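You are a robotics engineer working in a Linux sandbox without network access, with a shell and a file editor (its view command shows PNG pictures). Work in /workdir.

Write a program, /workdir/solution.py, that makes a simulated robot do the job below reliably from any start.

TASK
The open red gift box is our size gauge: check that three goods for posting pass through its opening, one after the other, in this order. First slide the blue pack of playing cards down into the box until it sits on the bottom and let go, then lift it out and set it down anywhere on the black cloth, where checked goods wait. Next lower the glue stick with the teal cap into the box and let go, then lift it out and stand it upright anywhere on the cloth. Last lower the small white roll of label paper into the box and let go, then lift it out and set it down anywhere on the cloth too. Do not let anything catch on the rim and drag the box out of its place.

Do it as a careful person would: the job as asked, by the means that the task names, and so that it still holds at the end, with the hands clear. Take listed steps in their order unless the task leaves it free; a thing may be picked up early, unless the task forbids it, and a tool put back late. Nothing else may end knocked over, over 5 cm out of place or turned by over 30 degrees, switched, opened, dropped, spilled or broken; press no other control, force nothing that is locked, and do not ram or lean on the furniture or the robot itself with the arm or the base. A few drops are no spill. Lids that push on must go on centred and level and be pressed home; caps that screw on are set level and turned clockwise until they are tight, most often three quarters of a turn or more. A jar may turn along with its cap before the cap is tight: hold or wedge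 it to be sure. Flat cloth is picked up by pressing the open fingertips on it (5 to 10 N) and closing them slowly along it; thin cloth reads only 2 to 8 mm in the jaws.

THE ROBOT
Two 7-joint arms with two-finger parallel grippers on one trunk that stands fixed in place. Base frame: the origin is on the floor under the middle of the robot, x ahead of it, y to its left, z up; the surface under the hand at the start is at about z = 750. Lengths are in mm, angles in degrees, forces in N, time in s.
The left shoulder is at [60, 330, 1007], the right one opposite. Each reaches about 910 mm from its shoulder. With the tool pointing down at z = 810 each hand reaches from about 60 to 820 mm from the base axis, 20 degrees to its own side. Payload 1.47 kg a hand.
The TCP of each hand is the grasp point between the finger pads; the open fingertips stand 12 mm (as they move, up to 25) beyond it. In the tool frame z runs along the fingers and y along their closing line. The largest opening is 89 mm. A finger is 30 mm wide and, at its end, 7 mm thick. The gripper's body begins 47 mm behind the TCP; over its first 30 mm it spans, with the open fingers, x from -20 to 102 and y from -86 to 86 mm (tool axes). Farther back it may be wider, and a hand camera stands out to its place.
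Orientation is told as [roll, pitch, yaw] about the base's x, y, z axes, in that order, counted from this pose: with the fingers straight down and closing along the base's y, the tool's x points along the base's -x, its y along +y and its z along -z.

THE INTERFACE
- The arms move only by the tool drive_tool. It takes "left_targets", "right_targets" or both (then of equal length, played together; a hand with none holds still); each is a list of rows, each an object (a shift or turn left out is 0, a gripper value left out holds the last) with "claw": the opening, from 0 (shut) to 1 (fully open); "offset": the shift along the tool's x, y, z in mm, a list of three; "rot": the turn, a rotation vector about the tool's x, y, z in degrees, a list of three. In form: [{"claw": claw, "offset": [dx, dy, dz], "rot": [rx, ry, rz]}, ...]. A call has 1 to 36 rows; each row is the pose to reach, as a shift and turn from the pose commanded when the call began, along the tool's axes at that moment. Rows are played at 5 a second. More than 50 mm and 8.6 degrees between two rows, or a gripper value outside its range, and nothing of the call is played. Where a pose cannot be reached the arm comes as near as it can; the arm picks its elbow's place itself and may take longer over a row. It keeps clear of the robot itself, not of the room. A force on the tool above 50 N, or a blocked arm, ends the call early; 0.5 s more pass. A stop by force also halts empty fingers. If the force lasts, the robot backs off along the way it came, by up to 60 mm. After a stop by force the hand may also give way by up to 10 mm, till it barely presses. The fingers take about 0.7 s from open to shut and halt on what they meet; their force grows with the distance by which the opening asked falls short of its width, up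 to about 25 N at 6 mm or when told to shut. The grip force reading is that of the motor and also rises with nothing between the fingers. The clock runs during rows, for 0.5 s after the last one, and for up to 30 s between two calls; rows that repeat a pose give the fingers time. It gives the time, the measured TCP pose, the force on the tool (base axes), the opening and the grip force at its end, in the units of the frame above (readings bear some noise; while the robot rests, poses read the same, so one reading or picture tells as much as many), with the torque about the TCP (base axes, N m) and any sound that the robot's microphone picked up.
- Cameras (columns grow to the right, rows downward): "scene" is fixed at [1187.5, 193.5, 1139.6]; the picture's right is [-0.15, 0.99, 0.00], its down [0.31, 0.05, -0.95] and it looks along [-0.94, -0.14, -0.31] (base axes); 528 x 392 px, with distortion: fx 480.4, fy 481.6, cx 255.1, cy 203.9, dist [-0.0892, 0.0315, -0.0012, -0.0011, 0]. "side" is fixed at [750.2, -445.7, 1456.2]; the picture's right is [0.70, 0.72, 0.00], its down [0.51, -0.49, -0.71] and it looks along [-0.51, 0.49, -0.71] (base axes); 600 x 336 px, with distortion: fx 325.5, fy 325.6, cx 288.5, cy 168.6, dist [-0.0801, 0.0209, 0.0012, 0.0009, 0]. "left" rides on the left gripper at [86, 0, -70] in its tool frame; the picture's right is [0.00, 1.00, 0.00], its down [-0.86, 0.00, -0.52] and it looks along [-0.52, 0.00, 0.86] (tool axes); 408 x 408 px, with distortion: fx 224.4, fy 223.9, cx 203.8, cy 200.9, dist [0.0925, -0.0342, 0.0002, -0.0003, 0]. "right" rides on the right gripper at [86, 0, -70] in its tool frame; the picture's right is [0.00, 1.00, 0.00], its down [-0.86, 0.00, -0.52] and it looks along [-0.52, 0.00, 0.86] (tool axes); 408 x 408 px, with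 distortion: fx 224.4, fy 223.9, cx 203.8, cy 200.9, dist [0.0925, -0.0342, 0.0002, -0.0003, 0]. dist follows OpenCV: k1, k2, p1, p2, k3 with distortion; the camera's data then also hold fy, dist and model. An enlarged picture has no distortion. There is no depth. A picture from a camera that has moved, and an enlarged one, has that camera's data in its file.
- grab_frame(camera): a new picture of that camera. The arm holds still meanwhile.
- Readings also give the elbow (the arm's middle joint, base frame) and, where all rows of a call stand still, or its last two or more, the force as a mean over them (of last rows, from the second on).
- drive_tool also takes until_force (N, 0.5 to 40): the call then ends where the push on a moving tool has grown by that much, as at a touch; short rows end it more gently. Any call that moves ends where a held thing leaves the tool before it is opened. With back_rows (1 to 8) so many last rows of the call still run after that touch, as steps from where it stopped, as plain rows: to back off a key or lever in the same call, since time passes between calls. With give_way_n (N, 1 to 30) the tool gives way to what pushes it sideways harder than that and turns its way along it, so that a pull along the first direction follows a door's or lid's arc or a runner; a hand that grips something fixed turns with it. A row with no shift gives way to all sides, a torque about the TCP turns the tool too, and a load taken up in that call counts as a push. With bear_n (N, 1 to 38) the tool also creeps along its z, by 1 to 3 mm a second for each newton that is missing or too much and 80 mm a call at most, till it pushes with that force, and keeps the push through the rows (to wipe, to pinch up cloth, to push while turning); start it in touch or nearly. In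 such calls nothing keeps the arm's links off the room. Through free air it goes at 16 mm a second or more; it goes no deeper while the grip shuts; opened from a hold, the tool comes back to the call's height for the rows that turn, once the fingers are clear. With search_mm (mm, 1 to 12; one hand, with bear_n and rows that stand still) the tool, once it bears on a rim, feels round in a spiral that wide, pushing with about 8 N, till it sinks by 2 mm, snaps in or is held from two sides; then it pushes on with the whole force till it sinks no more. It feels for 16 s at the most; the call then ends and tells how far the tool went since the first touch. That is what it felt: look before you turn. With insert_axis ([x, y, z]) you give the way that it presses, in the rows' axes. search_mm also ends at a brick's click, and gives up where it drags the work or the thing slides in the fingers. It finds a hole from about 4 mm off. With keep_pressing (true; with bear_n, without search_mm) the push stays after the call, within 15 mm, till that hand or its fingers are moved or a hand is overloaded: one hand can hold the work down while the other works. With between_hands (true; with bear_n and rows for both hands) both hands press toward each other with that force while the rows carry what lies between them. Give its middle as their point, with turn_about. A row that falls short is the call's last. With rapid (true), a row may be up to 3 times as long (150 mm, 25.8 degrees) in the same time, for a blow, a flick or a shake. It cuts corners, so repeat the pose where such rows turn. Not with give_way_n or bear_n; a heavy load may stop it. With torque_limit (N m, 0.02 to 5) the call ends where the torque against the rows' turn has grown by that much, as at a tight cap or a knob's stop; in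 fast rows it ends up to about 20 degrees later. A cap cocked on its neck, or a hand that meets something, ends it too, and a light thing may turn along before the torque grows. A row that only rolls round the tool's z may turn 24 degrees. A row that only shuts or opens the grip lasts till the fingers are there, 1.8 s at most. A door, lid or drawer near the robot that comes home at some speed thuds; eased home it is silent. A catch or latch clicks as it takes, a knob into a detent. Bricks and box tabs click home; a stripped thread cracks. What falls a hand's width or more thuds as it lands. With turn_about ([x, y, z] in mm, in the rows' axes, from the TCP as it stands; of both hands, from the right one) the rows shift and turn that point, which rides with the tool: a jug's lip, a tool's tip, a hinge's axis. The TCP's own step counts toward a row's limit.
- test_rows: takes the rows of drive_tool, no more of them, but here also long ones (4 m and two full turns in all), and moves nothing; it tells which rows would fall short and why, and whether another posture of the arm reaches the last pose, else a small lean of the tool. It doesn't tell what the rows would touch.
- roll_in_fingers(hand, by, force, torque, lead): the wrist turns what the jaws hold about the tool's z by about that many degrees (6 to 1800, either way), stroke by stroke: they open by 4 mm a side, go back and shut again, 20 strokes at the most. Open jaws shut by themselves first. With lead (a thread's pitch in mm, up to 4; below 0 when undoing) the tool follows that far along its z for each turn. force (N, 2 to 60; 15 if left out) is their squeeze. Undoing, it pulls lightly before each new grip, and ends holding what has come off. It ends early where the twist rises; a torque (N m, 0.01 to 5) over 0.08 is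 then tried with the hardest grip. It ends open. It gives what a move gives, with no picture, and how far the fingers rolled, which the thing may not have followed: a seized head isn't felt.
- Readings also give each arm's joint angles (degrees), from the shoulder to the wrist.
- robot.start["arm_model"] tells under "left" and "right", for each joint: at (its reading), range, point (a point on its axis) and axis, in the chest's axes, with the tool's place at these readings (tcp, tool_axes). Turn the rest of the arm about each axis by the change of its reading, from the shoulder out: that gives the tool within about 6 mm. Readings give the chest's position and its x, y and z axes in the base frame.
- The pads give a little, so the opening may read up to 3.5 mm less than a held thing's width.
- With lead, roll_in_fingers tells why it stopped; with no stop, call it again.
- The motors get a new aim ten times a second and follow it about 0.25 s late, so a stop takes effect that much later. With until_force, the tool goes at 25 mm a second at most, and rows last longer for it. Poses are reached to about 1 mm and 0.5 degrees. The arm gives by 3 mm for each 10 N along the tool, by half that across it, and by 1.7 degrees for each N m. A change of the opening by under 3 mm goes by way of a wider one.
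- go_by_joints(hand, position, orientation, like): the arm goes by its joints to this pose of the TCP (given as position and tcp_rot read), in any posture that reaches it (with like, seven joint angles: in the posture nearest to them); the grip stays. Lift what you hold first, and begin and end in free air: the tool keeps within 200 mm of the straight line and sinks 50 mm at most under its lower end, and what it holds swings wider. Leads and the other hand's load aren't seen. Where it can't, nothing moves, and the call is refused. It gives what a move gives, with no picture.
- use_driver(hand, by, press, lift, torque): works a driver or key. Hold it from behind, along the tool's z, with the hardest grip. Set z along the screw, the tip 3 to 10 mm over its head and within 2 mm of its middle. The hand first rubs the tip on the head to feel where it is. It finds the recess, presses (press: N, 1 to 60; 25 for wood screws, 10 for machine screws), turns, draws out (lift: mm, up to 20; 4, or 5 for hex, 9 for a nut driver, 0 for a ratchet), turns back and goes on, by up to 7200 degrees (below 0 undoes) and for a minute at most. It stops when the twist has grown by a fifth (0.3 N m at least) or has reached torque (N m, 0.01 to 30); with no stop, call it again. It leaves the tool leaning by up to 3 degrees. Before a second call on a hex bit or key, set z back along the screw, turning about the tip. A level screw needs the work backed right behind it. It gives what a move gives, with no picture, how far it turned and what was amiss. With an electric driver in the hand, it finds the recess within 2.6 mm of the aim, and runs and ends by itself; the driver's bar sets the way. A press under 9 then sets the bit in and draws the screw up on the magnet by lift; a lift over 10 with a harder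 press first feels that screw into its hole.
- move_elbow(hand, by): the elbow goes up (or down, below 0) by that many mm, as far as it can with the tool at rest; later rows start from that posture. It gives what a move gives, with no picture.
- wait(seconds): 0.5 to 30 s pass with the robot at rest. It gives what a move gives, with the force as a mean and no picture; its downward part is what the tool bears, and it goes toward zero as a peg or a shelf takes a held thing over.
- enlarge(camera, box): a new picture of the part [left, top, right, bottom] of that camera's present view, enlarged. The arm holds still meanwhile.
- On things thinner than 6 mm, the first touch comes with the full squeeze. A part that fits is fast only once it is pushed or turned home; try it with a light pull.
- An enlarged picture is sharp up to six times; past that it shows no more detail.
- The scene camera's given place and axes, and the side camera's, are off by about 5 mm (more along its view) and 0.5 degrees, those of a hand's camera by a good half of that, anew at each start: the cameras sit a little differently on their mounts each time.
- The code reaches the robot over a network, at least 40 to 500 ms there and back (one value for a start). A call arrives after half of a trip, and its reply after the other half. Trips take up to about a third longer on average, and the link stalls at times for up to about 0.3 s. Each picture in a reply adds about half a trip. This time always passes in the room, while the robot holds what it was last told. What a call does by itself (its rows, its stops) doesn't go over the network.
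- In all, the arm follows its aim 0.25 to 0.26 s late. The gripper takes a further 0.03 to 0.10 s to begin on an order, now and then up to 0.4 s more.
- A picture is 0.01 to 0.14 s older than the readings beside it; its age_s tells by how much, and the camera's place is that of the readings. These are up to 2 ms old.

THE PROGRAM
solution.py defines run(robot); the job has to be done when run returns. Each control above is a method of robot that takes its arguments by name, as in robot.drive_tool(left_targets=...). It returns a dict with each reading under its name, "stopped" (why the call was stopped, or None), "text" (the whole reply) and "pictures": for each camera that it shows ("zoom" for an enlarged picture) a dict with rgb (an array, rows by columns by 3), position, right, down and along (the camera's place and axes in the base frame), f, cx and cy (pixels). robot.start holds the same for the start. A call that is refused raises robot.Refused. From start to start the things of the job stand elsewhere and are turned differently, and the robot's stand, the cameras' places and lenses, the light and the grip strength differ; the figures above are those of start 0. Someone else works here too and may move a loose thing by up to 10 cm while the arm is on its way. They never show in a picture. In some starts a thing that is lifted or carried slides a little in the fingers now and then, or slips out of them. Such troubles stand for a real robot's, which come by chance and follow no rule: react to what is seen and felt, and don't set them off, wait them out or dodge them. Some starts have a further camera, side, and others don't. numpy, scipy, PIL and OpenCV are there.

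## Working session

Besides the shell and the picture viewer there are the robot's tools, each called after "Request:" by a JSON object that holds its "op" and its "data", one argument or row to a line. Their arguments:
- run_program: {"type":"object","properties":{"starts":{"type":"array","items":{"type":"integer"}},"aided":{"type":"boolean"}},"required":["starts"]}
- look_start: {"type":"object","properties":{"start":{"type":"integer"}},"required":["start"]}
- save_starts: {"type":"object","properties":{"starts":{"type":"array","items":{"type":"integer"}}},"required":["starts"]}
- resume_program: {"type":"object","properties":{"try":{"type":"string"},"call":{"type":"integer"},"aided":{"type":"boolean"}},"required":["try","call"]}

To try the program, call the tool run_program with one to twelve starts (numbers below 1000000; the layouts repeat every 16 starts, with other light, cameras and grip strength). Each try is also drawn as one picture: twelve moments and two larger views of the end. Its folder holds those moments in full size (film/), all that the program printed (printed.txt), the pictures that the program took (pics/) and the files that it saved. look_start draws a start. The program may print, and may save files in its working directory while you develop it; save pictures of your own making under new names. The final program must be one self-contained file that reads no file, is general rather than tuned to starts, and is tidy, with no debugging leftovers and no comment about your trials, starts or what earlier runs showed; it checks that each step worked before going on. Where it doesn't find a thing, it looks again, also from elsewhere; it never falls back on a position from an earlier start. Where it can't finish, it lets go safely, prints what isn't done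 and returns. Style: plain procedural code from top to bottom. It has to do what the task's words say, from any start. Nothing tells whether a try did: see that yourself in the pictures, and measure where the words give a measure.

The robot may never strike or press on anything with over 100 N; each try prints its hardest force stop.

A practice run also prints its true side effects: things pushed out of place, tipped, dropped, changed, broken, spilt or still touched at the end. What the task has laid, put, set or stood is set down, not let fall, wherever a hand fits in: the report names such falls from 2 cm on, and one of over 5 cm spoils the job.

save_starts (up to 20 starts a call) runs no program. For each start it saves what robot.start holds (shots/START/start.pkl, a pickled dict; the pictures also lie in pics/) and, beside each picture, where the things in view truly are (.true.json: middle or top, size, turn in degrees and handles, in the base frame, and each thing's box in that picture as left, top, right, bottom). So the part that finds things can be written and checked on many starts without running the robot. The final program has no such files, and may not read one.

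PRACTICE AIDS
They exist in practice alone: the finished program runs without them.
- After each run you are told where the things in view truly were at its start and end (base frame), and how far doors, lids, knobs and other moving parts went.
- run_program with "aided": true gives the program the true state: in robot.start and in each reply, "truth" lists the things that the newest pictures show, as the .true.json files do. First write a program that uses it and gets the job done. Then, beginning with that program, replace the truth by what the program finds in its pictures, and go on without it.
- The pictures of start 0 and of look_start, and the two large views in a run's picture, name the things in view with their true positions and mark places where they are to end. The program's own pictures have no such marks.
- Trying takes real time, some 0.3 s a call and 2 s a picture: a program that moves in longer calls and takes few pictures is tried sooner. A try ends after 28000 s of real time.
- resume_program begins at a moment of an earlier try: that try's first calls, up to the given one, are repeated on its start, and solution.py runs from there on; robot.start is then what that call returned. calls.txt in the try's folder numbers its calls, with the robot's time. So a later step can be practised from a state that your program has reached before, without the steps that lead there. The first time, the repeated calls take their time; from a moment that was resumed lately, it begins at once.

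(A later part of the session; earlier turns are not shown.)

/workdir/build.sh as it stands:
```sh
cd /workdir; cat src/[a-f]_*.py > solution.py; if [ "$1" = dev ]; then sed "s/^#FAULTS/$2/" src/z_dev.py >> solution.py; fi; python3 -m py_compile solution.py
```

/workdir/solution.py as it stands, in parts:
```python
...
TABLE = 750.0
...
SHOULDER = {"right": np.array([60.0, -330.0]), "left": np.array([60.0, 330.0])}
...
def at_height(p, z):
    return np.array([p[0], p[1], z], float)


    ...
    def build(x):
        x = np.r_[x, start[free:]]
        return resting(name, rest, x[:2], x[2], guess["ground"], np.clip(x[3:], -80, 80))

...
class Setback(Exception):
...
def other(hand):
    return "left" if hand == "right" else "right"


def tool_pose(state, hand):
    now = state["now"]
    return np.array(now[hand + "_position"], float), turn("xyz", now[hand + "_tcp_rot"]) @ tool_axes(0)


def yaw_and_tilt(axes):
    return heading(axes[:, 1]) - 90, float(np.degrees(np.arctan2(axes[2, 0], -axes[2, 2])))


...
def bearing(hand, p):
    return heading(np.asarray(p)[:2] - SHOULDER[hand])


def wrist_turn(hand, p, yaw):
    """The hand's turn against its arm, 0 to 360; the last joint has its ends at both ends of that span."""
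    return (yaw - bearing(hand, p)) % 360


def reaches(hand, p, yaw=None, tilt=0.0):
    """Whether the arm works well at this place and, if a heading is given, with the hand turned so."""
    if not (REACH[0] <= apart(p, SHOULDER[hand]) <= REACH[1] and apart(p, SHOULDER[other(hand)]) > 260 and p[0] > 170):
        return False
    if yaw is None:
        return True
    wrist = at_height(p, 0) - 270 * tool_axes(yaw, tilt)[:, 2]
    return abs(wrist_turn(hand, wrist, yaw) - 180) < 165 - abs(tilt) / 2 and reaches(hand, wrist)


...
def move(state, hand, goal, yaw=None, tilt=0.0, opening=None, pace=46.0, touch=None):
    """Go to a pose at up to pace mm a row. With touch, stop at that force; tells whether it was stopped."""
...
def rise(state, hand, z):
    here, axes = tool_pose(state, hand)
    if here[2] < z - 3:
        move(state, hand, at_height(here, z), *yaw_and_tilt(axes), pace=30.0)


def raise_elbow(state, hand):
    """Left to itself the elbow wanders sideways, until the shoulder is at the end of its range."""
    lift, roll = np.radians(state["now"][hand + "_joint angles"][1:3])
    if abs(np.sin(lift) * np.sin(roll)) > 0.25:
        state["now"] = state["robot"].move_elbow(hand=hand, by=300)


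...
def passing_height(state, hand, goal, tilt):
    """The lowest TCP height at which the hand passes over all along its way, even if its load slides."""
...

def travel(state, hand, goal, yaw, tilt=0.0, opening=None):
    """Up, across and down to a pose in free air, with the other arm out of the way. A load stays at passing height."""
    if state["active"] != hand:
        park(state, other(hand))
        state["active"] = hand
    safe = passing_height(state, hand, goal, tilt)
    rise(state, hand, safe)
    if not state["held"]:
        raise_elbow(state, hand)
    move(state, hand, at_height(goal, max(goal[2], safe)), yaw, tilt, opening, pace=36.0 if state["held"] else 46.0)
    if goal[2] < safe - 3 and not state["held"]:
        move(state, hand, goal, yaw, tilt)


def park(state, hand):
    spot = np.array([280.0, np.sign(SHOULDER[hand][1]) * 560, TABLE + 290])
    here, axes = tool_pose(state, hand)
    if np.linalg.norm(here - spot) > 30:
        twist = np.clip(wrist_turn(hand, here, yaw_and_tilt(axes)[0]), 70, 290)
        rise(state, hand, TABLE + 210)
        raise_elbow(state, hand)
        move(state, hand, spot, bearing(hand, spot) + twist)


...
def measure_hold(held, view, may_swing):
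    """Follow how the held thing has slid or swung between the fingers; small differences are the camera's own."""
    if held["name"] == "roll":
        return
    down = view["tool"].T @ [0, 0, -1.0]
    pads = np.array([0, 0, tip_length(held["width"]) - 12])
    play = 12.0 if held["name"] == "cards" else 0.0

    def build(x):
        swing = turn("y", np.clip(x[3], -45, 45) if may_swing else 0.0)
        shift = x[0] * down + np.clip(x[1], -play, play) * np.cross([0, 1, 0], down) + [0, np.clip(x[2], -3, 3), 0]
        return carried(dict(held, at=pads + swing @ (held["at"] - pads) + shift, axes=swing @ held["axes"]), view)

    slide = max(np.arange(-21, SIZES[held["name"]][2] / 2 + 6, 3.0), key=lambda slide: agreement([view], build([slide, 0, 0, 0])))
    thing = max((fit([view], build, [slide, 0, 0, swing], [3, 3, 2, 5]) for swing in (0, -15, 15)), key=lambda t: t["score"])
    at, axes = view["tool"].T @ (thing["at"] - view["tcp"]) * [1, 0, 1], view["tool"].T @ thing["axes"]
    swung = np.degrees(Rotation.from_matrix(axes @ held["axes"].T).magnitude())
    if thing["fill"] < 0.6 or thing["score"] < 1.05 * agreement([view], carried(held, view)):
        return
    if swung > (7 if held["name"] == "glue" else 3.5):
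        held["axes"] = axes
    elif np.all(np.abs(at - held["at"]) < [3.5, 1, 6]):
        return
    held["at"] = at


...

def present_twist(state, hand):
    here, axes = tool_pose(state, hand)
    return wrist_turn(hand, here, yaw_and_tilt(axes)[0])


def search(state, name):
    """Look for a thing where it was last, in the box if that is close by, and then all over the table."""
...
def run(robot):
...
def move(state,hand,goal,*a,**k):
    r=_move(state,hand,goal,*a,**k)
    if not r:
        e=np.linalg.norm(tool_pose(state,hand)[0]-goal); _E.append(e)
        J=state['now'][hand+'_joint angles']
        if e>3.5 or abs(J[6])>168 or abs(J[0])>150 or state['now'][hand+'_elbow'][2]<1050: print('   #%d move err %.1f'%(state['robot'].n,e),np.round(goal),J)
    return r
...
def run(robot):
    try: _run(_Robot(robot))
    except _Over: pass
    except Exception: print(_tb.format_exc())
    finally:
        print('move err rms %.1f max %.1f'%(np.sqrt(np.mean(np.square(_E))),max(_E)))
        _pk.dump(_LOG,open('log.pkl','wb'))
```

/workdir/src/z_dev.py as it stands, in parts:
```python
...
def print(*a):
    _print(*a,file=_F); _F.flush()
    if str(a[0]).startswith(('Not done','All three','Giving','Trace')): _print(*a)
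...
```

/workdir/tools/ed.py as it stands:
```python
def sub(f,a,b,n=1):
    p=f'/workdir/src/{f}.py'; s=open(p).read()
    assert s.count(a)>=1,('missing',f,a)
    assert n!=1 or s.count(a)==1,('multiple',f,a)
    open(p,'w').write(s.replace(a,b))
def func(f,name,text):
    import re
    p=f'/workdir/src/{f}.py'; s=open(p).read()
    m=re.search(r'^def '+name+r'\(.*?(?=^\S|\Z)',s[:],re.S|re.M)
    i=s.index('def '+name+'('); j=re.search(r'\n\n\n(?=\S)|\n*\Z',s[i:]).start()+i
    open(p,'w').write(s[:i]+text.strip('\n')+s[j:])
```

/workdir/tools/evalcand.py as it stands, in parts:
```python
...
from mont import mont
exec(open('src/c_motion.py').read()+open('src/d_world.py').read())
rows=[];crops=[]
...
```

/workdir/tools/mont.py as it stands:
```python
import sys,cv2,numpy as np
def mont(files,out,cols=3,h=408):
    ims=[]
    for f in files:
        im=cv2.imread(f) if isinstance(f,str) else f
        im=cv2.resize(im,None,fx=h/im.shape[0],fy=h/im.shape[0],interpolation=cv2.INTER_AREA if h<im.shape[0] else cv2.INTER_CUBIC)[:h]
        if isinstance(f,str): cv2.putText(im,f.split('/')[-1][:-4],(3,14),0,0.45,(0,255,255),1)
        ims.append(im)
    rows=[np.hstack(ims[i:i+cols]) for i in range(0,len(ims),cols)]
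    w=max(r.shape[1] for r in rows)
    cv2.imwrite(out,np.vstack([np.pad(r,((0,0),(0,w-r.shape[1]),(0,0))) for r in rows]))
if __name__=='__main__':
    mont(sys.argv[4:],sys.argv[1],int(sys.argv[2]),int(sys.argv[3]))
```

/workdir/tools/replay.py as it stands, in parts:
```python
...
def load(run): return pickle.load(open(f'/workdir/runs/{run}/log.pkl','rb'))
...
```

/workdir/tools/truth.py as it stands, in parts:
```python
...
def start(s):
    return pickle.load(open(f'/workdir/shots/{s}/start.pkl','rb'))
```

```bash
cd /workdir; sed -n 154,172p runs/015_start11/dev.txt | cut -c1-170; python3 - <<'E'
import sys; sys.path.insert(0,'tools')
from replay import *
L=load('015_start11')
for i in range(93,130,5):
    t=L[i]['truth']; print(i,t.get('cards',{}).get('centre'),t.get('cards',{}).get('yaw'),t.get('box',{}).get('centre'),t.get('box',{}).get('yaw'))
E
sed -n 252,275p runs/015_start11/dev.txt | cut -c1-170;  echo; sed -n 100,135p runs/015_start13/dev.txt | cut -c1-200; sed -n 155,176p runs/015_start13/dev.txt | cut -c1-200; python3 tools/replay.py 015_start11 94 95 97 99
```

```text
   FAULT drop cards [-21.  25.   0.]
Setback: the pack of cards slipped out of the fingers
L93 #360 692s r [497, 147, 1010] w72 | box -0,-1 -1° | cards -1,-0 dz-20 -0° | glue 4,-5
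   search cards -> None 
   plan cards box -> None
L94 #363 705s l [396, 209, 901] w89 | box -0,1 -1° | cards/lean -1,1 -0°
L97 #369 718s l [444, 184, 914] w89 study cards flat [-0. 24.] -> flat [ 0. 27.] 754.0 fill 0.89 (array([0., 1., 0.]), 26)
   nudge left cards -> None 
L98 #378 740s l [424, 126, 1011] w0 | box 1,-0 -1° | cards/lean 2,0 dz3 -0° | glue 4,-6
   search cards -> None 
L99 #380 745s l [398, 207, 899] w89 | box 0,1 -1° | cards/lean -1,1 -0°
L102 #386 758s l [448, 194, 915] w89 study cards flat [-0. 24.] -> flat [-0. 26.] 754.0 fill 0.91 (array([1., 1., 0.]), 26)
   nudge left cards -> None 
L103 #394 778s l [471, 255, 1009] w0 | box 1,1 -1° | cards/lean 1,2 -0° | roll 4,4 2°
   search cards -> None 
L104 #396 783s l [397, 207, 900] w88 | box 0,0 -1° | cards/lean -1,1 -0°
L107 #402 796s l [444, 183, 916] w88 study cards flat [-0. 23.] -> flat [ 1. 28.] 754.0 fill 0.89 (array([1., 1., 1.]), 26)
   nudge left cards -> None 
L108 #410 815s l [424, 125, 1009] w0 | box 1,-0 -1° | cards/lean 1,1 -1° | glue 3,-5
93 [447.0, 190.0, 783.0] -85.0 [462.0, 162.0, 771.0] -85.0
98 [447.0, 188.0, 783.0] -85.0 [461.0, 161.0, 771.0] -85.0
103 [447.0, 187.0, 783.0] -85.0 [461.0, 161.0, 771.0] -85.0
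108 [446.0, 186.0, 783.0] -85.0 [460.0, 161.0, 771.0] -85.0
113 [446.0, 186.0, 783.0] -85.0 [460.0, 160.0, 771.0] -85.0
118 [445.0, 186.0, 783.0] -85.0 [459.0, 160.0, 771.0] -85.0
123 [445.0, 186.0, 783.0] -86.0 [459.0, 160.0, 771.0] -86.0
128 [445.0, 185.0, 783.0] -86.0 [458.0, 159.0, 771.0] -86.0
Giving up on cards
   plan glue box -> left shared/upright yaw240 tilt0 open49 v14.5
L188 #674 1433s l [590, -68, 899] w48 | glue -1,-1
L189 #677 1437s l [613, -16, 881] w48 glance glue True fill 1.00 shift 1.9 seen 1.00
L190 #682 1448s l [339, 0, 894] w25 || held glue x-0.6 z26.4 p0.0 (true x1.4 z25.5 t0)
   lower_to_touch left -> -1.1
L191 #690 1462s l [309, -45, 899] w44 | glue -0,-0
L192 #692 1464s l [314, -45, 901] w49 | glue -0,-0
L193 #695 1468s l [341, 1, 882] w49 glance glue True fill 0.98 shift 2.0 seen 1.00
L194 #700 1478s l [340, 0, 895] w24 || held glue x-0.0 z25.4 p0.0 (true x1.4 z25.2 t0)
   lower_to_touch left -> 0.3
L195 #707 1490s l [308, -46, 900] w45 | glue -1,-1
L196 #709 1492s l [314, -46, 900] w49 | glue -1,-1
L197 #713 1498s l [340, 0, 881] w49 glance glue True fill 0.98 shift 2.2 seen 1.00
L198 #718 1507s l [339, -1, 897] w24 || held glue x0.2 z26.5 p0.0 (true x1.1 z26.3 t0)
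   lower_to_touch left -> 0.0
L199 #725 1519s l [309, -44, 899] w45 | glue -1,-1
L200 #727 1522s l [312, -49, 900] w48 | glue -1,-1
L201 #730 1526s l [340, 0, 881] w48 glance glue True fill 0.98 shift 1.6 seen 1.00
L202 #735 1535s l [341, 1, 896] w25 || held glue x0.3 z24.9 p0.0 (true x1.6 z25.1 t1)
   lower_to_touch left -> 0.0
L203 #743 1549s l [308, -45, 901] w45 | glue -1,-1
L204 #745 1552s l [314, -48, 900] w48 | glue -1,-0
L205 #748 1556s l [340, 2, 882] w48 glance glue True fill 0.98 shift 1.6 seen 1.00

   FAULT drop glue [-51. -12.   0.]
Setback: the glue stick slipped out of the fingers
L59 #235 413s r [392, -5, 1009] w30 | box -3,-0 0° | cards 0,2 1° | glue/lying 0,1 -90°
   search glue -> None 
   plan glue box -> right table/lying yaw200 tilt0 open49 v10.9
L60 #237 418s r [338, 36, 901] w49 | box -1,0 0° | glue/lying 1,2 -90°
L63 #243 429s r [396, 52, 914] w89 study glue lying [0. 0.] -> lying [0. 0.] 754.0 fill 0.91 (array([ 1.,  2., -1.]), 90)
   plan glue box -> right table/lying yaw199 tilt0 open49 v10.0
L64 #246 437s r [391, 55, 827] w49 glance glue True fill 0.84 shift 0.9 seen 1.00
L65 #251 446s r [342, -151, 846] w25 || held glue x-2.2 z9.3 p22.2 (true x-3.5 z16.0 t90)
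L66 #254 450s r [338, -149, 878] w25 || held glue x-2.2 z9.3 p22.2 (true x-2.7 z16.5 t68)
L67 #257 455s r [337, -150, 796] w25 || held glue x-7.5 z20.5 p4.5 (true x-2.8 z17.0 t69)
   lower_to_touch right -> 17.1
L68 #261 461s r [284, -139, 900] w45 | glue/lying 2,0 -90°
   plan glue box -> right shared/upright yaw168 tilt-25 open49 v14.5
L69 #263 463s r [281, -152, 900] w48 | glue/lying 2,0 90°
L70 #268 471s r [343, -165, 813] w48 glance glue True fill 0.95 shift 0.7 seen 1.00
L71 #273 481s r [346, -172, 895] w25 | box -2,-1 0° | cards 1,4 1° | roll -1,8 0° || held glue x-1.8 z22.5 p65.0 (true x-3.2 z22.4 t0)
   #275 STOP 485.4 stopped in row 8 (right hand): the held thing left the tool; the commanded pose is now the
Setback: the glue stick slipped out of the fingers
L72 #280 494s r [377, -233, 1010] w31 | glue/lying -2,-1 90°
   search glue -> None 
   plan glue box -> right shared/upright yaw72 tilt-25 open49 v9.6
L73 #282 502s r [340, -160, 900] w49 | box -0,-3 1° | cards 1,1 1° | glue/lying -1,-2 90°
   plan glue box -> right shared/upright yaw72 tilt-25 open49 v10.5
L74 #287 509s r [330, -198, 814] w49 glance glue True fill 0.93 shift 0.5 seen 1.00
L75 #292 522s r [341, -172, 887] w25 | box -2,1 -0° | cards 1,3 0° | roll -1,8 1° || held glue x21.7 z11.6 p65.0 (true x19.8 z12.6 t0)
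   lower_to_touch right -> 2.4
L76 #300 537s r [331, -207, 899] w44 | glue -2,-1
   plan glue box -> right box/upright yaw270 tilt0 open49 v14.5
L77 #302 539s r [344, -210, 900] w49 | glue -1,-1
   plan glue box -> right box/upright yaw285 tilt0 open49 v14.5
L78 #305 543s r [343, -155, 883] w49 glance glue True fill 0.92 shift 0.8 seen 1.00
L79 #310 553s r [384, 52, 920] w24 | box -2,-0 -0° | cards -1,1 0° || held glue x0.2 z24.9 p0.0 (true x-0.0 z24.5 t1)
   lower_to_touch right -> -0.1
L80 #319 567s r [407, -2, 902] w39 | box -1,-0 0° | cards -0,1 -0° | glue -1,-1
L86 #349 612s r [599, -252, 882] w48 glance glue True fill 1.00 shift 1.1 seen 1.00
   #350 move err 0.4 [ 599. -251.  824.] [-156.3, -61.5, 140.4, 56.1, -144.3, -73.1, 80.0]
   #352 move err 0.8 [ 599. -251.  919.] [-157.4, -59.1, 134.0, 45.0, -141.7, -86.4, 81.8]
L87 #354 622s r [387, 50, 919] w24 | box -2,-0 -0° | cards -2,2 1° || held glue x0.4 z25.8 p0.0 (true x1.7 z25.1 t0)
   FAULT drop glue [  6. -16.   0.]
   #356 heard thud
Setback: the glue stick slipped out of the fingers
L88 #361 632s r [442, -11, 1010] w31 | box -2,-0 0° | cards -1,1 2° | glue -2,-0
   search glue -> None 
   plan glue box -> right box/upright yaw330 tilt0 open49 v14.5
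L89 #364 636s r [436, 12, 899] w49 | box -1,-0 -0° | glue -0,-1
Setback: the right arm fell short of a pose
   plan glue box -> right box/upright yaw195 tilt0 open49 v14.5
   #374 move err 0.9 [337.  25. 900.] [-81.5, -66.0, 89.3, 96.0, -114.0, -88.0, 168.3]
L92 #375 650s r [337, 26, 900] w49 | box -1,-0 -0° | glue -2,-0
Setback: the right arm fell short of a pose
   plan glue box -> right box/upright yaw180 tilt0 open49 v14.5
Setback: the right arm fell short of a pose
Setback: the right arm fell short of a pose
Setback: the right arm fell short of a pose
Giving up on glue
   plan cards box -> left shared/flat yaw16 tilt0 open89 v14.4
94 {'cards': ['flat', 1.0, 0.99, 0.0, 0.99], 'box': ['flat', 0.72, 0.9, 0.09, 0.84]}
95 {'cards': ['flat', 1.0, 0.94, 0.0, 0.99], 'box': ['flat', 1.0, 0.9, 0.03, 0.91], 'roll': ['lying', 1.0, 0.84, 0.0, 0.98]}
97 {'cards': ['flat', 1.0, 0.95, 0.01, 0.97], 'box': ['flat', 1.0, 0.85, 0.06, 0.87]}
99 {'cards': ['flat', 1.0, 0.99, 0.0, 0.99], 'box': ['flat', 0.76, 0.89, 0.07, 0.85]}
```

View /workdir/out/a.png

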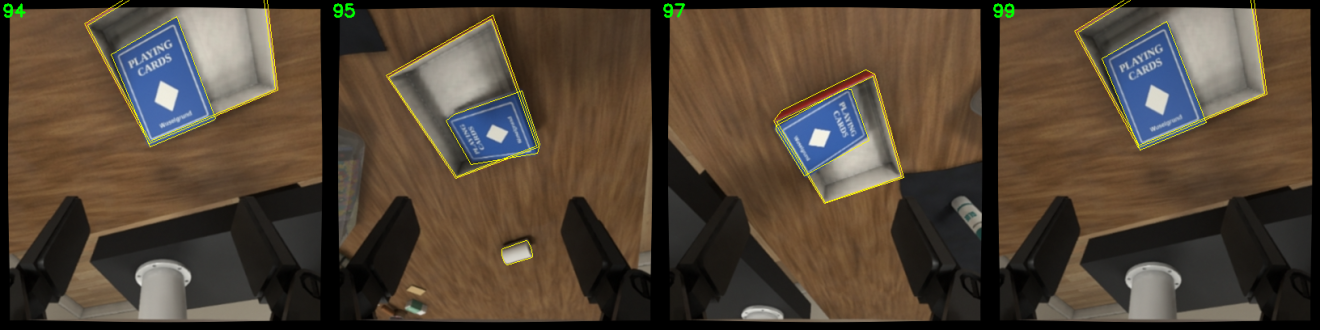

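```bash
cd /workdir; python3 - <<'E'
import sys; sys.path.insert(0,'tools')
from replay import *
L=load('015_start13')
for i in range(62,95):
    n=L[i]['state']['now']; h=L[i]['hand']; print(i,h[0],np.round(n[h+'_position']).astype(int),np.round(n[h+'_tcp_rot']).astype(int),np.round(n[h+'_joint angles']).astype(int),np.round(n[h+'_elbow']).astype(int))
import pickle
s=pickle.load(open('shots/0/start.pkl','rb'))
for h in ('left','right'):
    m=s['arm_model'][h]
    print(h,m if not isinstance(m,dict) else {k:(v if k!='joints' else '') for k,v in m.items()})
    if isinstance(m,dict) and 'joints' in m:
        for j in m['joints']: print('  ',j)
E
```

```text
62 r [387  51 916] [   0    0 -131] [ 40   9  10 115  -2  56   2] [ 129 -261 1286]
63 r [396  52 914] [  0   0 -40] [ 32  11  18 113  -4  57 -88] [ 145 -260 1283]
64 r [391  55 827] [   0    0 -161] [ 41  18   8 119  -4  43  33] [ 160 -232 1270]
65 r [ 342 -151  846] [  0   0 168] [ 33 -14  -1 154   0  40  45] [  41 -344 1300]
66 r [ 338 -149  878] [  0  22 168] [ 28 -29  13 164 -20  32  69] [ -31 -363 1287]
67 r [ 337 -150  796] [  0  22 168] [  6 -12  30 165 -49  14  94] [  41 -306 1302]
68 r [ 284 -139  900] [  0   0 168] [ 38 -31   2 157   1  54  52] [ -25 -393 1286]
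69 r [ 281 -152  900] [  0   0 168] [ 38 -33   1 158   1  55  50] [ -31 -400 1283]
70 r [ 343 -165  813] [  0 -25 168] [ 35   4 -13 139  17  59  22] [ 127 -296 1296]
71 r [ 346 -172  895] [   1   65 -103] [ 60 -75 -98 174 -35  23 -69] [ -35 -604 1074]
72 r [ 377 -233 1010] [  0   0 -61] [  19  -29   -2  137   -1   72 -101] [ -29 -362 1289]
73 r [ 340 -160  900] [ 0  0 72] [-21 -36  50 150  31  59 114] [ -58 -242 1264]
74 r [ 330 -198  814] [  0 -25  72] [ 20 -21   1 171  56  24  79] [   7 -345 1299]
75 r [ 341 -172  887] [   0   65 -104] [ -34   21   11  157 -101  -62    3] [ 190 -410 1261]
76 r [ 331 -207  899] [   0    0 -104] [ -77   -5   98  128 -173  -52  120] [ 104 -281 1296]
77 r [ 344 -210  900] [  0   0 -90] [ -83  -13   97  126 -163  -54   95] [ 104 -254 1290]
78 r [ 343 -155  883] [  0   0 -75] [ -86  -22  104  123 -153  -54   77] [ 102 -202 1273]
79 r [384  52 920] [  0   0 -68] [-100  -52  117   72 -134  -81   89] [ 151  -96 1169]
80 r [407  -2 902] [  0   0 -68] [-112  -40  138   81 -152  -69   91] [ 174 -136 1205]
81 r [415   3 899] [  0   0 -60] [-114  -42  140   78 -154  -70   84] [ 186 -139 1200]
82 r [388  50 885] [  0   0 -60] [-109  -47  139   73 -150  -71   89] [ 171 -110 1180]
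83 r [ 600 -252  919] [  0   0 -97] [-157  -61  130   44 -138  -88   88] [ 325 -262 1124]
84 r [ 595 -304  901] [  0   0 -96] [-161  -56  137   54 -145  -81   82] [ 320 -277 1141]
85 r [ 598 -305  899] [  0   0 -90] [-164  -55  143   52 -150  -80   78] [ 322 -282 1142]
86 r [ 599 -252  882] [  0   0 -90] [-158  -58  142   51 -147  -79   83] [ 321 -258 1126]
87 r [387  50 919] [  0   0 -68] [-109  -46  137   70 -150  -76   98] [ 166 -118 1183]
88 r [ 442  -11 1010] [  0   0 -42] [-123  -43  140   55 -154  -89   67] [ 216 -156 1192]
89 r [436  12 899] [  0   0 -30] [-118  -47  142   69 -153  -73   55] [ 205 -135 1176]
90 r [396  34 916] [  0   0 -42] [-108  -44  134   74 -148  -74   67] [ 168 -123 1190]
91 r [387  34 914] [   0    0 -132] [-101  -49  121   77 -138  -77  152] [ 151 -104 1180]
92 r [337  26 900] [   0    0 -166] [ -82  -66   89   96 -114  -88  168] [  73  -58 1128]Traceback (most recent call last):
  File "<stdin>", line 5, in <module>
IndexError: list index out of range
```

```bash
cd /workdir; python3 - <<'E'
import pickle
s=pickle.load(open('shots/0/start.pkl','rb'))
m=s['arm_model']['right']; print([ (j['range']) for j in m['joints']] if 'joints' in m else m)
E
cat tools/evalhold.py; grep -h "held glue" runs/01[2-5]*/dev.txt | grep -vE " p0.0 " | sed 's/|.*||//' | cut -c1-120; python3 tools/replay.py 015_start13 65 65c 66 67
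```

```text
{'at': [56.47, -19.1, -17.89, 117.17, -5.82, 81.13, -139.59], 'range': [[-175.0, 175.0], [-116.0, 118.0], [-175.0, 175.0], [-3.0, 181.0], [-175.0, 175.0], [-95.0, 178.0], [-175.0, 175.0]], 'point': [[60.0, -330.0, 0.0], [60.0, -330.0, 0.0], [7.0, -409.9, 276.9], [46.6, -379.5, 293.2], [318.4, -158.4, 316.5], [318.4, -158.4, 316.5], [376.2, -109.2, 219.5]], 'axis': [[0.0, 0.0, 1.0], [-0.8336, 0.5524, 0.0], [-0.1808, -0.2728, 0.9449], [-0.6329, 0.7677, 0.1005], [0.7523, 0.6404, -0.1545], [-0.6481, 0.7615, 0.0004], [-0.0005, 0.0001, -1.0]], 'slides': [False, False, False, False, False, False, False], 'tcp': [376.2, -109.1, 69.7], 'tool_axes': [[-1.0, 0.0002, 0.0005], [0.0002, 1.0, 0.0001], [-0.0005, 0.0001, -1.0]]}
import sys; sys.path.insert(0,'/workdir/tools')
from replay import *
import replay as R
R.recognise=lambda *a:None
for run in sys.argv[2:]:
  L=load(run); o=run
  for i,l in enumerate(L):
    h0=l['state']['held']
    if not h0 or h0['name']!=sys.argv[1]: continue
    state,view,seen=replay(l); h=state['held']; m=h['measured']; t=l['truth'][h0['name']]; e=view['tool'].T@(np.array(t['centre'])-view['tcp'])
    o+=' | %d dx%.1f dz%.1f p%.0f/%d f%.2f'%(i,m[0][0]-e[0],m[0][2]-e[2],levelling_tilt(dict(h,axes=m[1]))-yaw_and_tilt(view['tool'])[1],t['tilt'],m[2])
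  print(o)
L34 #125 241s l [348, 8, 898] w24 || held glue x-2.5 z21.2 p65.0 (true x-2.2 z21.1 t0)
L65 #251 446s r [342, -151, 846] w25 || held glue x-2.2 z9.3 p22.2 (true x-3.5 z16.0 t90)
L66 #254 450s r [338, -149, 878] w25 || held glue x-2.2 z9.3 p22.2 (true x-2.7 z16.5 t68)
L67 #257 455s r [337, -150, 796] w25 || held glue x-7.5 z20.5 p4.5 (true x-2.8 z17.0 t69)
L71 #273 481s r [346, -172, 895] w25  held glue x-1.8 z22.5 p65.0 (true x-3.2 z22.4 t0)
L75 #292 522s r [341, -172, 887] w25  held glue x21.7 z11.6 p65.0 (true x19.8 z12.6 t0)
L30 #98 190s r [319, -304, 898] w24  held glue x-0.1 z4.8 p67.1 (true x-1.7 z4.5 t1)
L132 #493 911s r [316, -148, 899] w24  held glue x-0.8 z4.9 p66.7 (true x-2.9 z5.2 t0)
65 {}
65 {}
66 {}
67 {}
```

View /workdir/out/a.png

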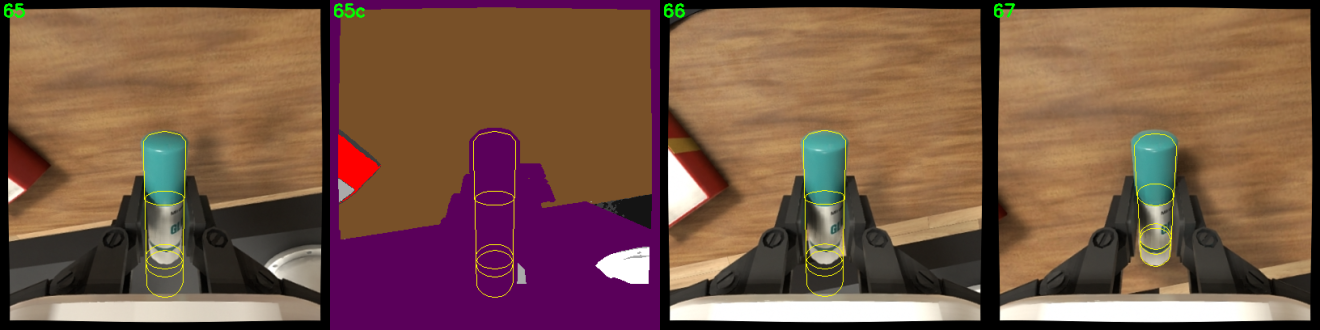

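```bash
cd /workdir; python3 - <<'E'
import sys; sys.path.insert(0,'tools')
from ed import *
sub('d_world','''    if held["name"] == "roll":
        return
    down''','''    if held["name"] == "roll" or held["rest"] == "lying":
        return
    down''')
func('c_motion','raise_elbow','''
def mend_posture(state, hand):
    """Left to itself the arm lets its wrist fold over or its elbow wander, until a joint is at the end of its range."""
    robot, joints = state["robot"], state["now"][hand + "_joint angles"]
    if joints[5] < 0:
        rise(state, hand, TABLE + 290)
        state["now"] = robot.go_by_joints(hand=hand, position=list(robot.start[hand + "_position"]),
                                          orientation=list(robot.start[hand + "_tcp_rot"]),
                                          like=list(robot.start[hand + "_joint angles"]))
    elif abs(np.sin(np.radians(joints[1:3])).prod()) > 0.25:
        state["now"] = robot.move_elbow(hand=hand, by=300)
''')
func('c_motion','travel','''
def travel(state, hand, goal, yaw, tilt=0.0, opening=None):
    """Up, across and down to a pose in free air, with the other arm out of the way. A load stays at passing height."""
    if state["active"] != hand:
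        park(state, other(hand))
        state["active"] = hand
    if not state["held"]:
        rise(state, hand, TABLE + 140)
        mend_posture(state, hand)
    safe = passing_height(state, hand, goal, tilt)
    rise(state, hand, safe)
    move(state, hand, at_height(goal, max(goal[2], safe)), yaw, tilt, opening, pace=36.0 if state["held"] else 46.0)
    if goal[2] < safe - 3 and not state["held"]:
        move(state, hand, goal, yaw, tilt)
''')
func('c_motion','park','''
def park(state, hand):
    spot = np.array([280.0, np.sign(SHOULDER[hand][1]) * 560, TABLE + 290])
    if np.linalg.norm(tool_pose(state, hand)[0] - spot) > 30:
        rise(state, hand, TABLE + 210)
        mend_posture(state, hand)
        move(state, hand, spot, bearing(hand, spot) + np.clip(present_twist(state, hand), 70, 290))
''')
t='''def present_twist(state, hand):
    here, axes = tool_pose(state, hand)
    return wrist_turn(hand, here, yaw_and_tilt(axes)[0])


'''
sub('d_world',t,'')
sub('c_motion','def reaches(',t+'def reaches(')
E
sed -n 368,380p runs/015_start11/calls.txt | cut -c1-330
cat > tools/resume.py <<'E'
# usage: resume.py RUN LOGINDEX 'python body using state, robot'  -> writes solution.py
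import sys,pickle,base64,zlib,subprocess
L=pickle.load(open(f'/workdir/runs/{sys.argv[1]}/log.pkl','rb')); l=L[int(sys.argv[2])]
s0=pickle.load(open(f'/workdir/runs/{sys.argv[1]}/log.pkl','rb'))[0]['state']['now']
subprocess.run(['sh','/workdir/build.sh','dev',''])
blob=base64.b64encode(zlib.compress(pickle.dumps((l['state'],s0)))).decode()
body=''.join('    '+x+'\n' for x in sys.argv[3].strip('\n').split('\n'))
open('/workdir/solution.py','a').write(f'''
def _run(robot):
    import base64,zlib
    state,s0=_pk.loads(zlib.decompress(base64.b64decode("{blob}")))
    state['robot']=robot; state['now']=robot.start; robot.start=s0; state.setdefault('doubted',None)
{body}''')
print('call',l['call'])
E
python3 tools/resume.py 015_start11 97 "
hand='left'
transfer.__globals__['_d']=drive
def d(state,hand,rows,**k):
    r=_d(state,hand,rows,**k); n=state['now']; print('drive',len(rows),k,rows[-1].get('offset') and np.round(rows[-1]['offset'],1),n['left_position'],n['left_tcp_rot'],n['left_wrist_force'],r); return r
globals()['drive']=d
study(state,hand,'cards'); print(state['things']['cards']['at'],plan_nudge(state,hand,state['things']['cards']))
nudge(state,hand,'cards'); r=robot.grab_frame(camera='left'); print(_last['truth'])
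"
```

```text
368 718.4 s drive_tool
369 718.5 s grab_frame
370 721.6 s drive_tool
371 723.4 s drive_tool
372 725.3 s drive_tool
373 728.7 s drive_tool
374 733.6 s drive_tool
375 735.7 s drive_tool
376 737.8 s drive_tool
377 740.0 s drive_tool
378 740.2 s grab_frame
379 744.8 s drive_tool
380 744.9 s grab_frame
call 369
```

Request:
{"op": "resume_program", "data": {
  "try": "015_start11",
  "call": 369,
  "aided": true
}}

```text
start 11: the program crashed; ended at 715 s after 0 calls; force stops 0; side effects: gift box was pushed out of place; picture: runs/016_start11/film.png
truly, at the start (base frame, mm): pack of cards middle [322.0, -67.0, 759.0], turned -159.0 degrees; gift box top [462.0, 162.0, 754.0], turned -85.0 degrees; work cloth middle [667.0, -139.0, 751.0]; glue stick middle [289.0, -391.0, 798.0], turned 40.0 degrees; gift box middle [462.0, 162.0, 771.0], turned -85.0 degrees; thermal label roll middle [488.0, 445.0, 766.0], turned 8.0 degrees; checked sticker pack middle [706.0, 190.0, 777.0], turned -135.0 degrees; rosebud sticker pack middle [715.0, 203.0, 777.0], turned -135.0 degrees; tulip sticker pack middle [716.0, 208.0, 776.0], turned -135.0 degrees; pond sticker pack middle [711.0, 220.0, 769.0], turned -135.0 degrees; lilac sticker pack middle [711.0, 218.0, 769.0], turned -135.0 degrees; night sticker pack middle [714.0, 215.0, 771.0], turned -135.0 degrees; posy sticker pack middle [718.0, 196.0, 778.0], turned -135.0 degrees; star sticker book middle [714.0, 189.0, 775.0], turned -135.0 degrees; sprig sticker pack middle [720.0, 203.0, 776.0], turned -135.0 degrees; bunny sticker pack middle [733.0, 184.0, 784.0], turned -135.0 degrees
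truly, at the end (base frame, mm): pack of cards middle [591.0, -209.0, 763.0], turned -108.0 degrees; gift box top [590.0, -232.0, 754.0], turned -108.0 degrees; work cloth middle [703.0, -146.0, 760.0]; glue stick middle [692.0, -47.0, 763.0], turned 84.0 degrees; gift box middle [590.0, -232.0, 771.0], turned -108.0 degrees; thermal label roll middle [488.0, 445.0, 766.0], turned 8.0 degrees; checked sticker pack middle [706.0, 190.0, 777.0], turned -135.0 degrees; star sticker book middle [714.0, 189.0, 775.0], turned -135.0 degrees; rosebud sticker pack middle [715.0, 203.0, 777.0], turned -135.0 degrees; lilac sticker pack middle [711.0, 218.0, 769.0], turned -135.0 degrees; pond sticker pack middle [711.0, 220.0, 769.0], turned -135.0 degrees; tulip sticker pack middle [716.0, 208.0, 776.0], turned -135.0 degrees; night sticker pack middle [714.0, 215.0, 771.0], turned -135.0 degrees; posy sticker pack middle [718.0, 196.0, 778.0], turned -135.0 degrees; sprig sticker pack middle [720.0, 203.0, 776.0], turned -135.0 degrees; pebble sticker pack middle [727.0, 153.0, 783.0], turned -135.0 degrees
truly, parts that move: pen case lid turns from 0 (shut) to 115 (open) degrees: -0 at the start, -0 to -0 on the way, -0 at the end; resin lamp switch slides from 0 (shut) to 12 (open) mm: 0 at the start, 0 to 0 on the way, 0 at the end; resin lamp drawer slides from 0 (shut) to 105 (open) mm: 0 at the start, 0 to 0 on the way, 0 at the end
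Traceback (most recent call last):
  File "solution.py", line 1387, in run
    try: _run(_Robot(robot))
         ~~~~^^^^^^^^^^^^^^^
  File "solution.py", line 1403, in _run
    study(state,hand,'cards'); print(state['things']['cards']['at'],plan_nudge(state,hand,state['things']['cards']))
    ~~~~~^^^^^^^^^^^^^^^^^^^^
  File "solution.py", line 1324, in study
    _LOG[-1]['study']=name; r=state['things'][name]
    ~~~~^^^^
IndexError: list index out of range

  return _methods._mean(a, axis=axis, dtype=dtype,
  ret = ret.dtype.type(ret / rcount)
Traceback (most recent call last):
  File "solution.py", line 1391, in run
    print('move err rms %.1f max %.1f'%(np.sqrt(np.mean(np.square(_E))),max(_E)))
                                                                        ~~~^^^^
ValueError: max() iterable argument is empty
```

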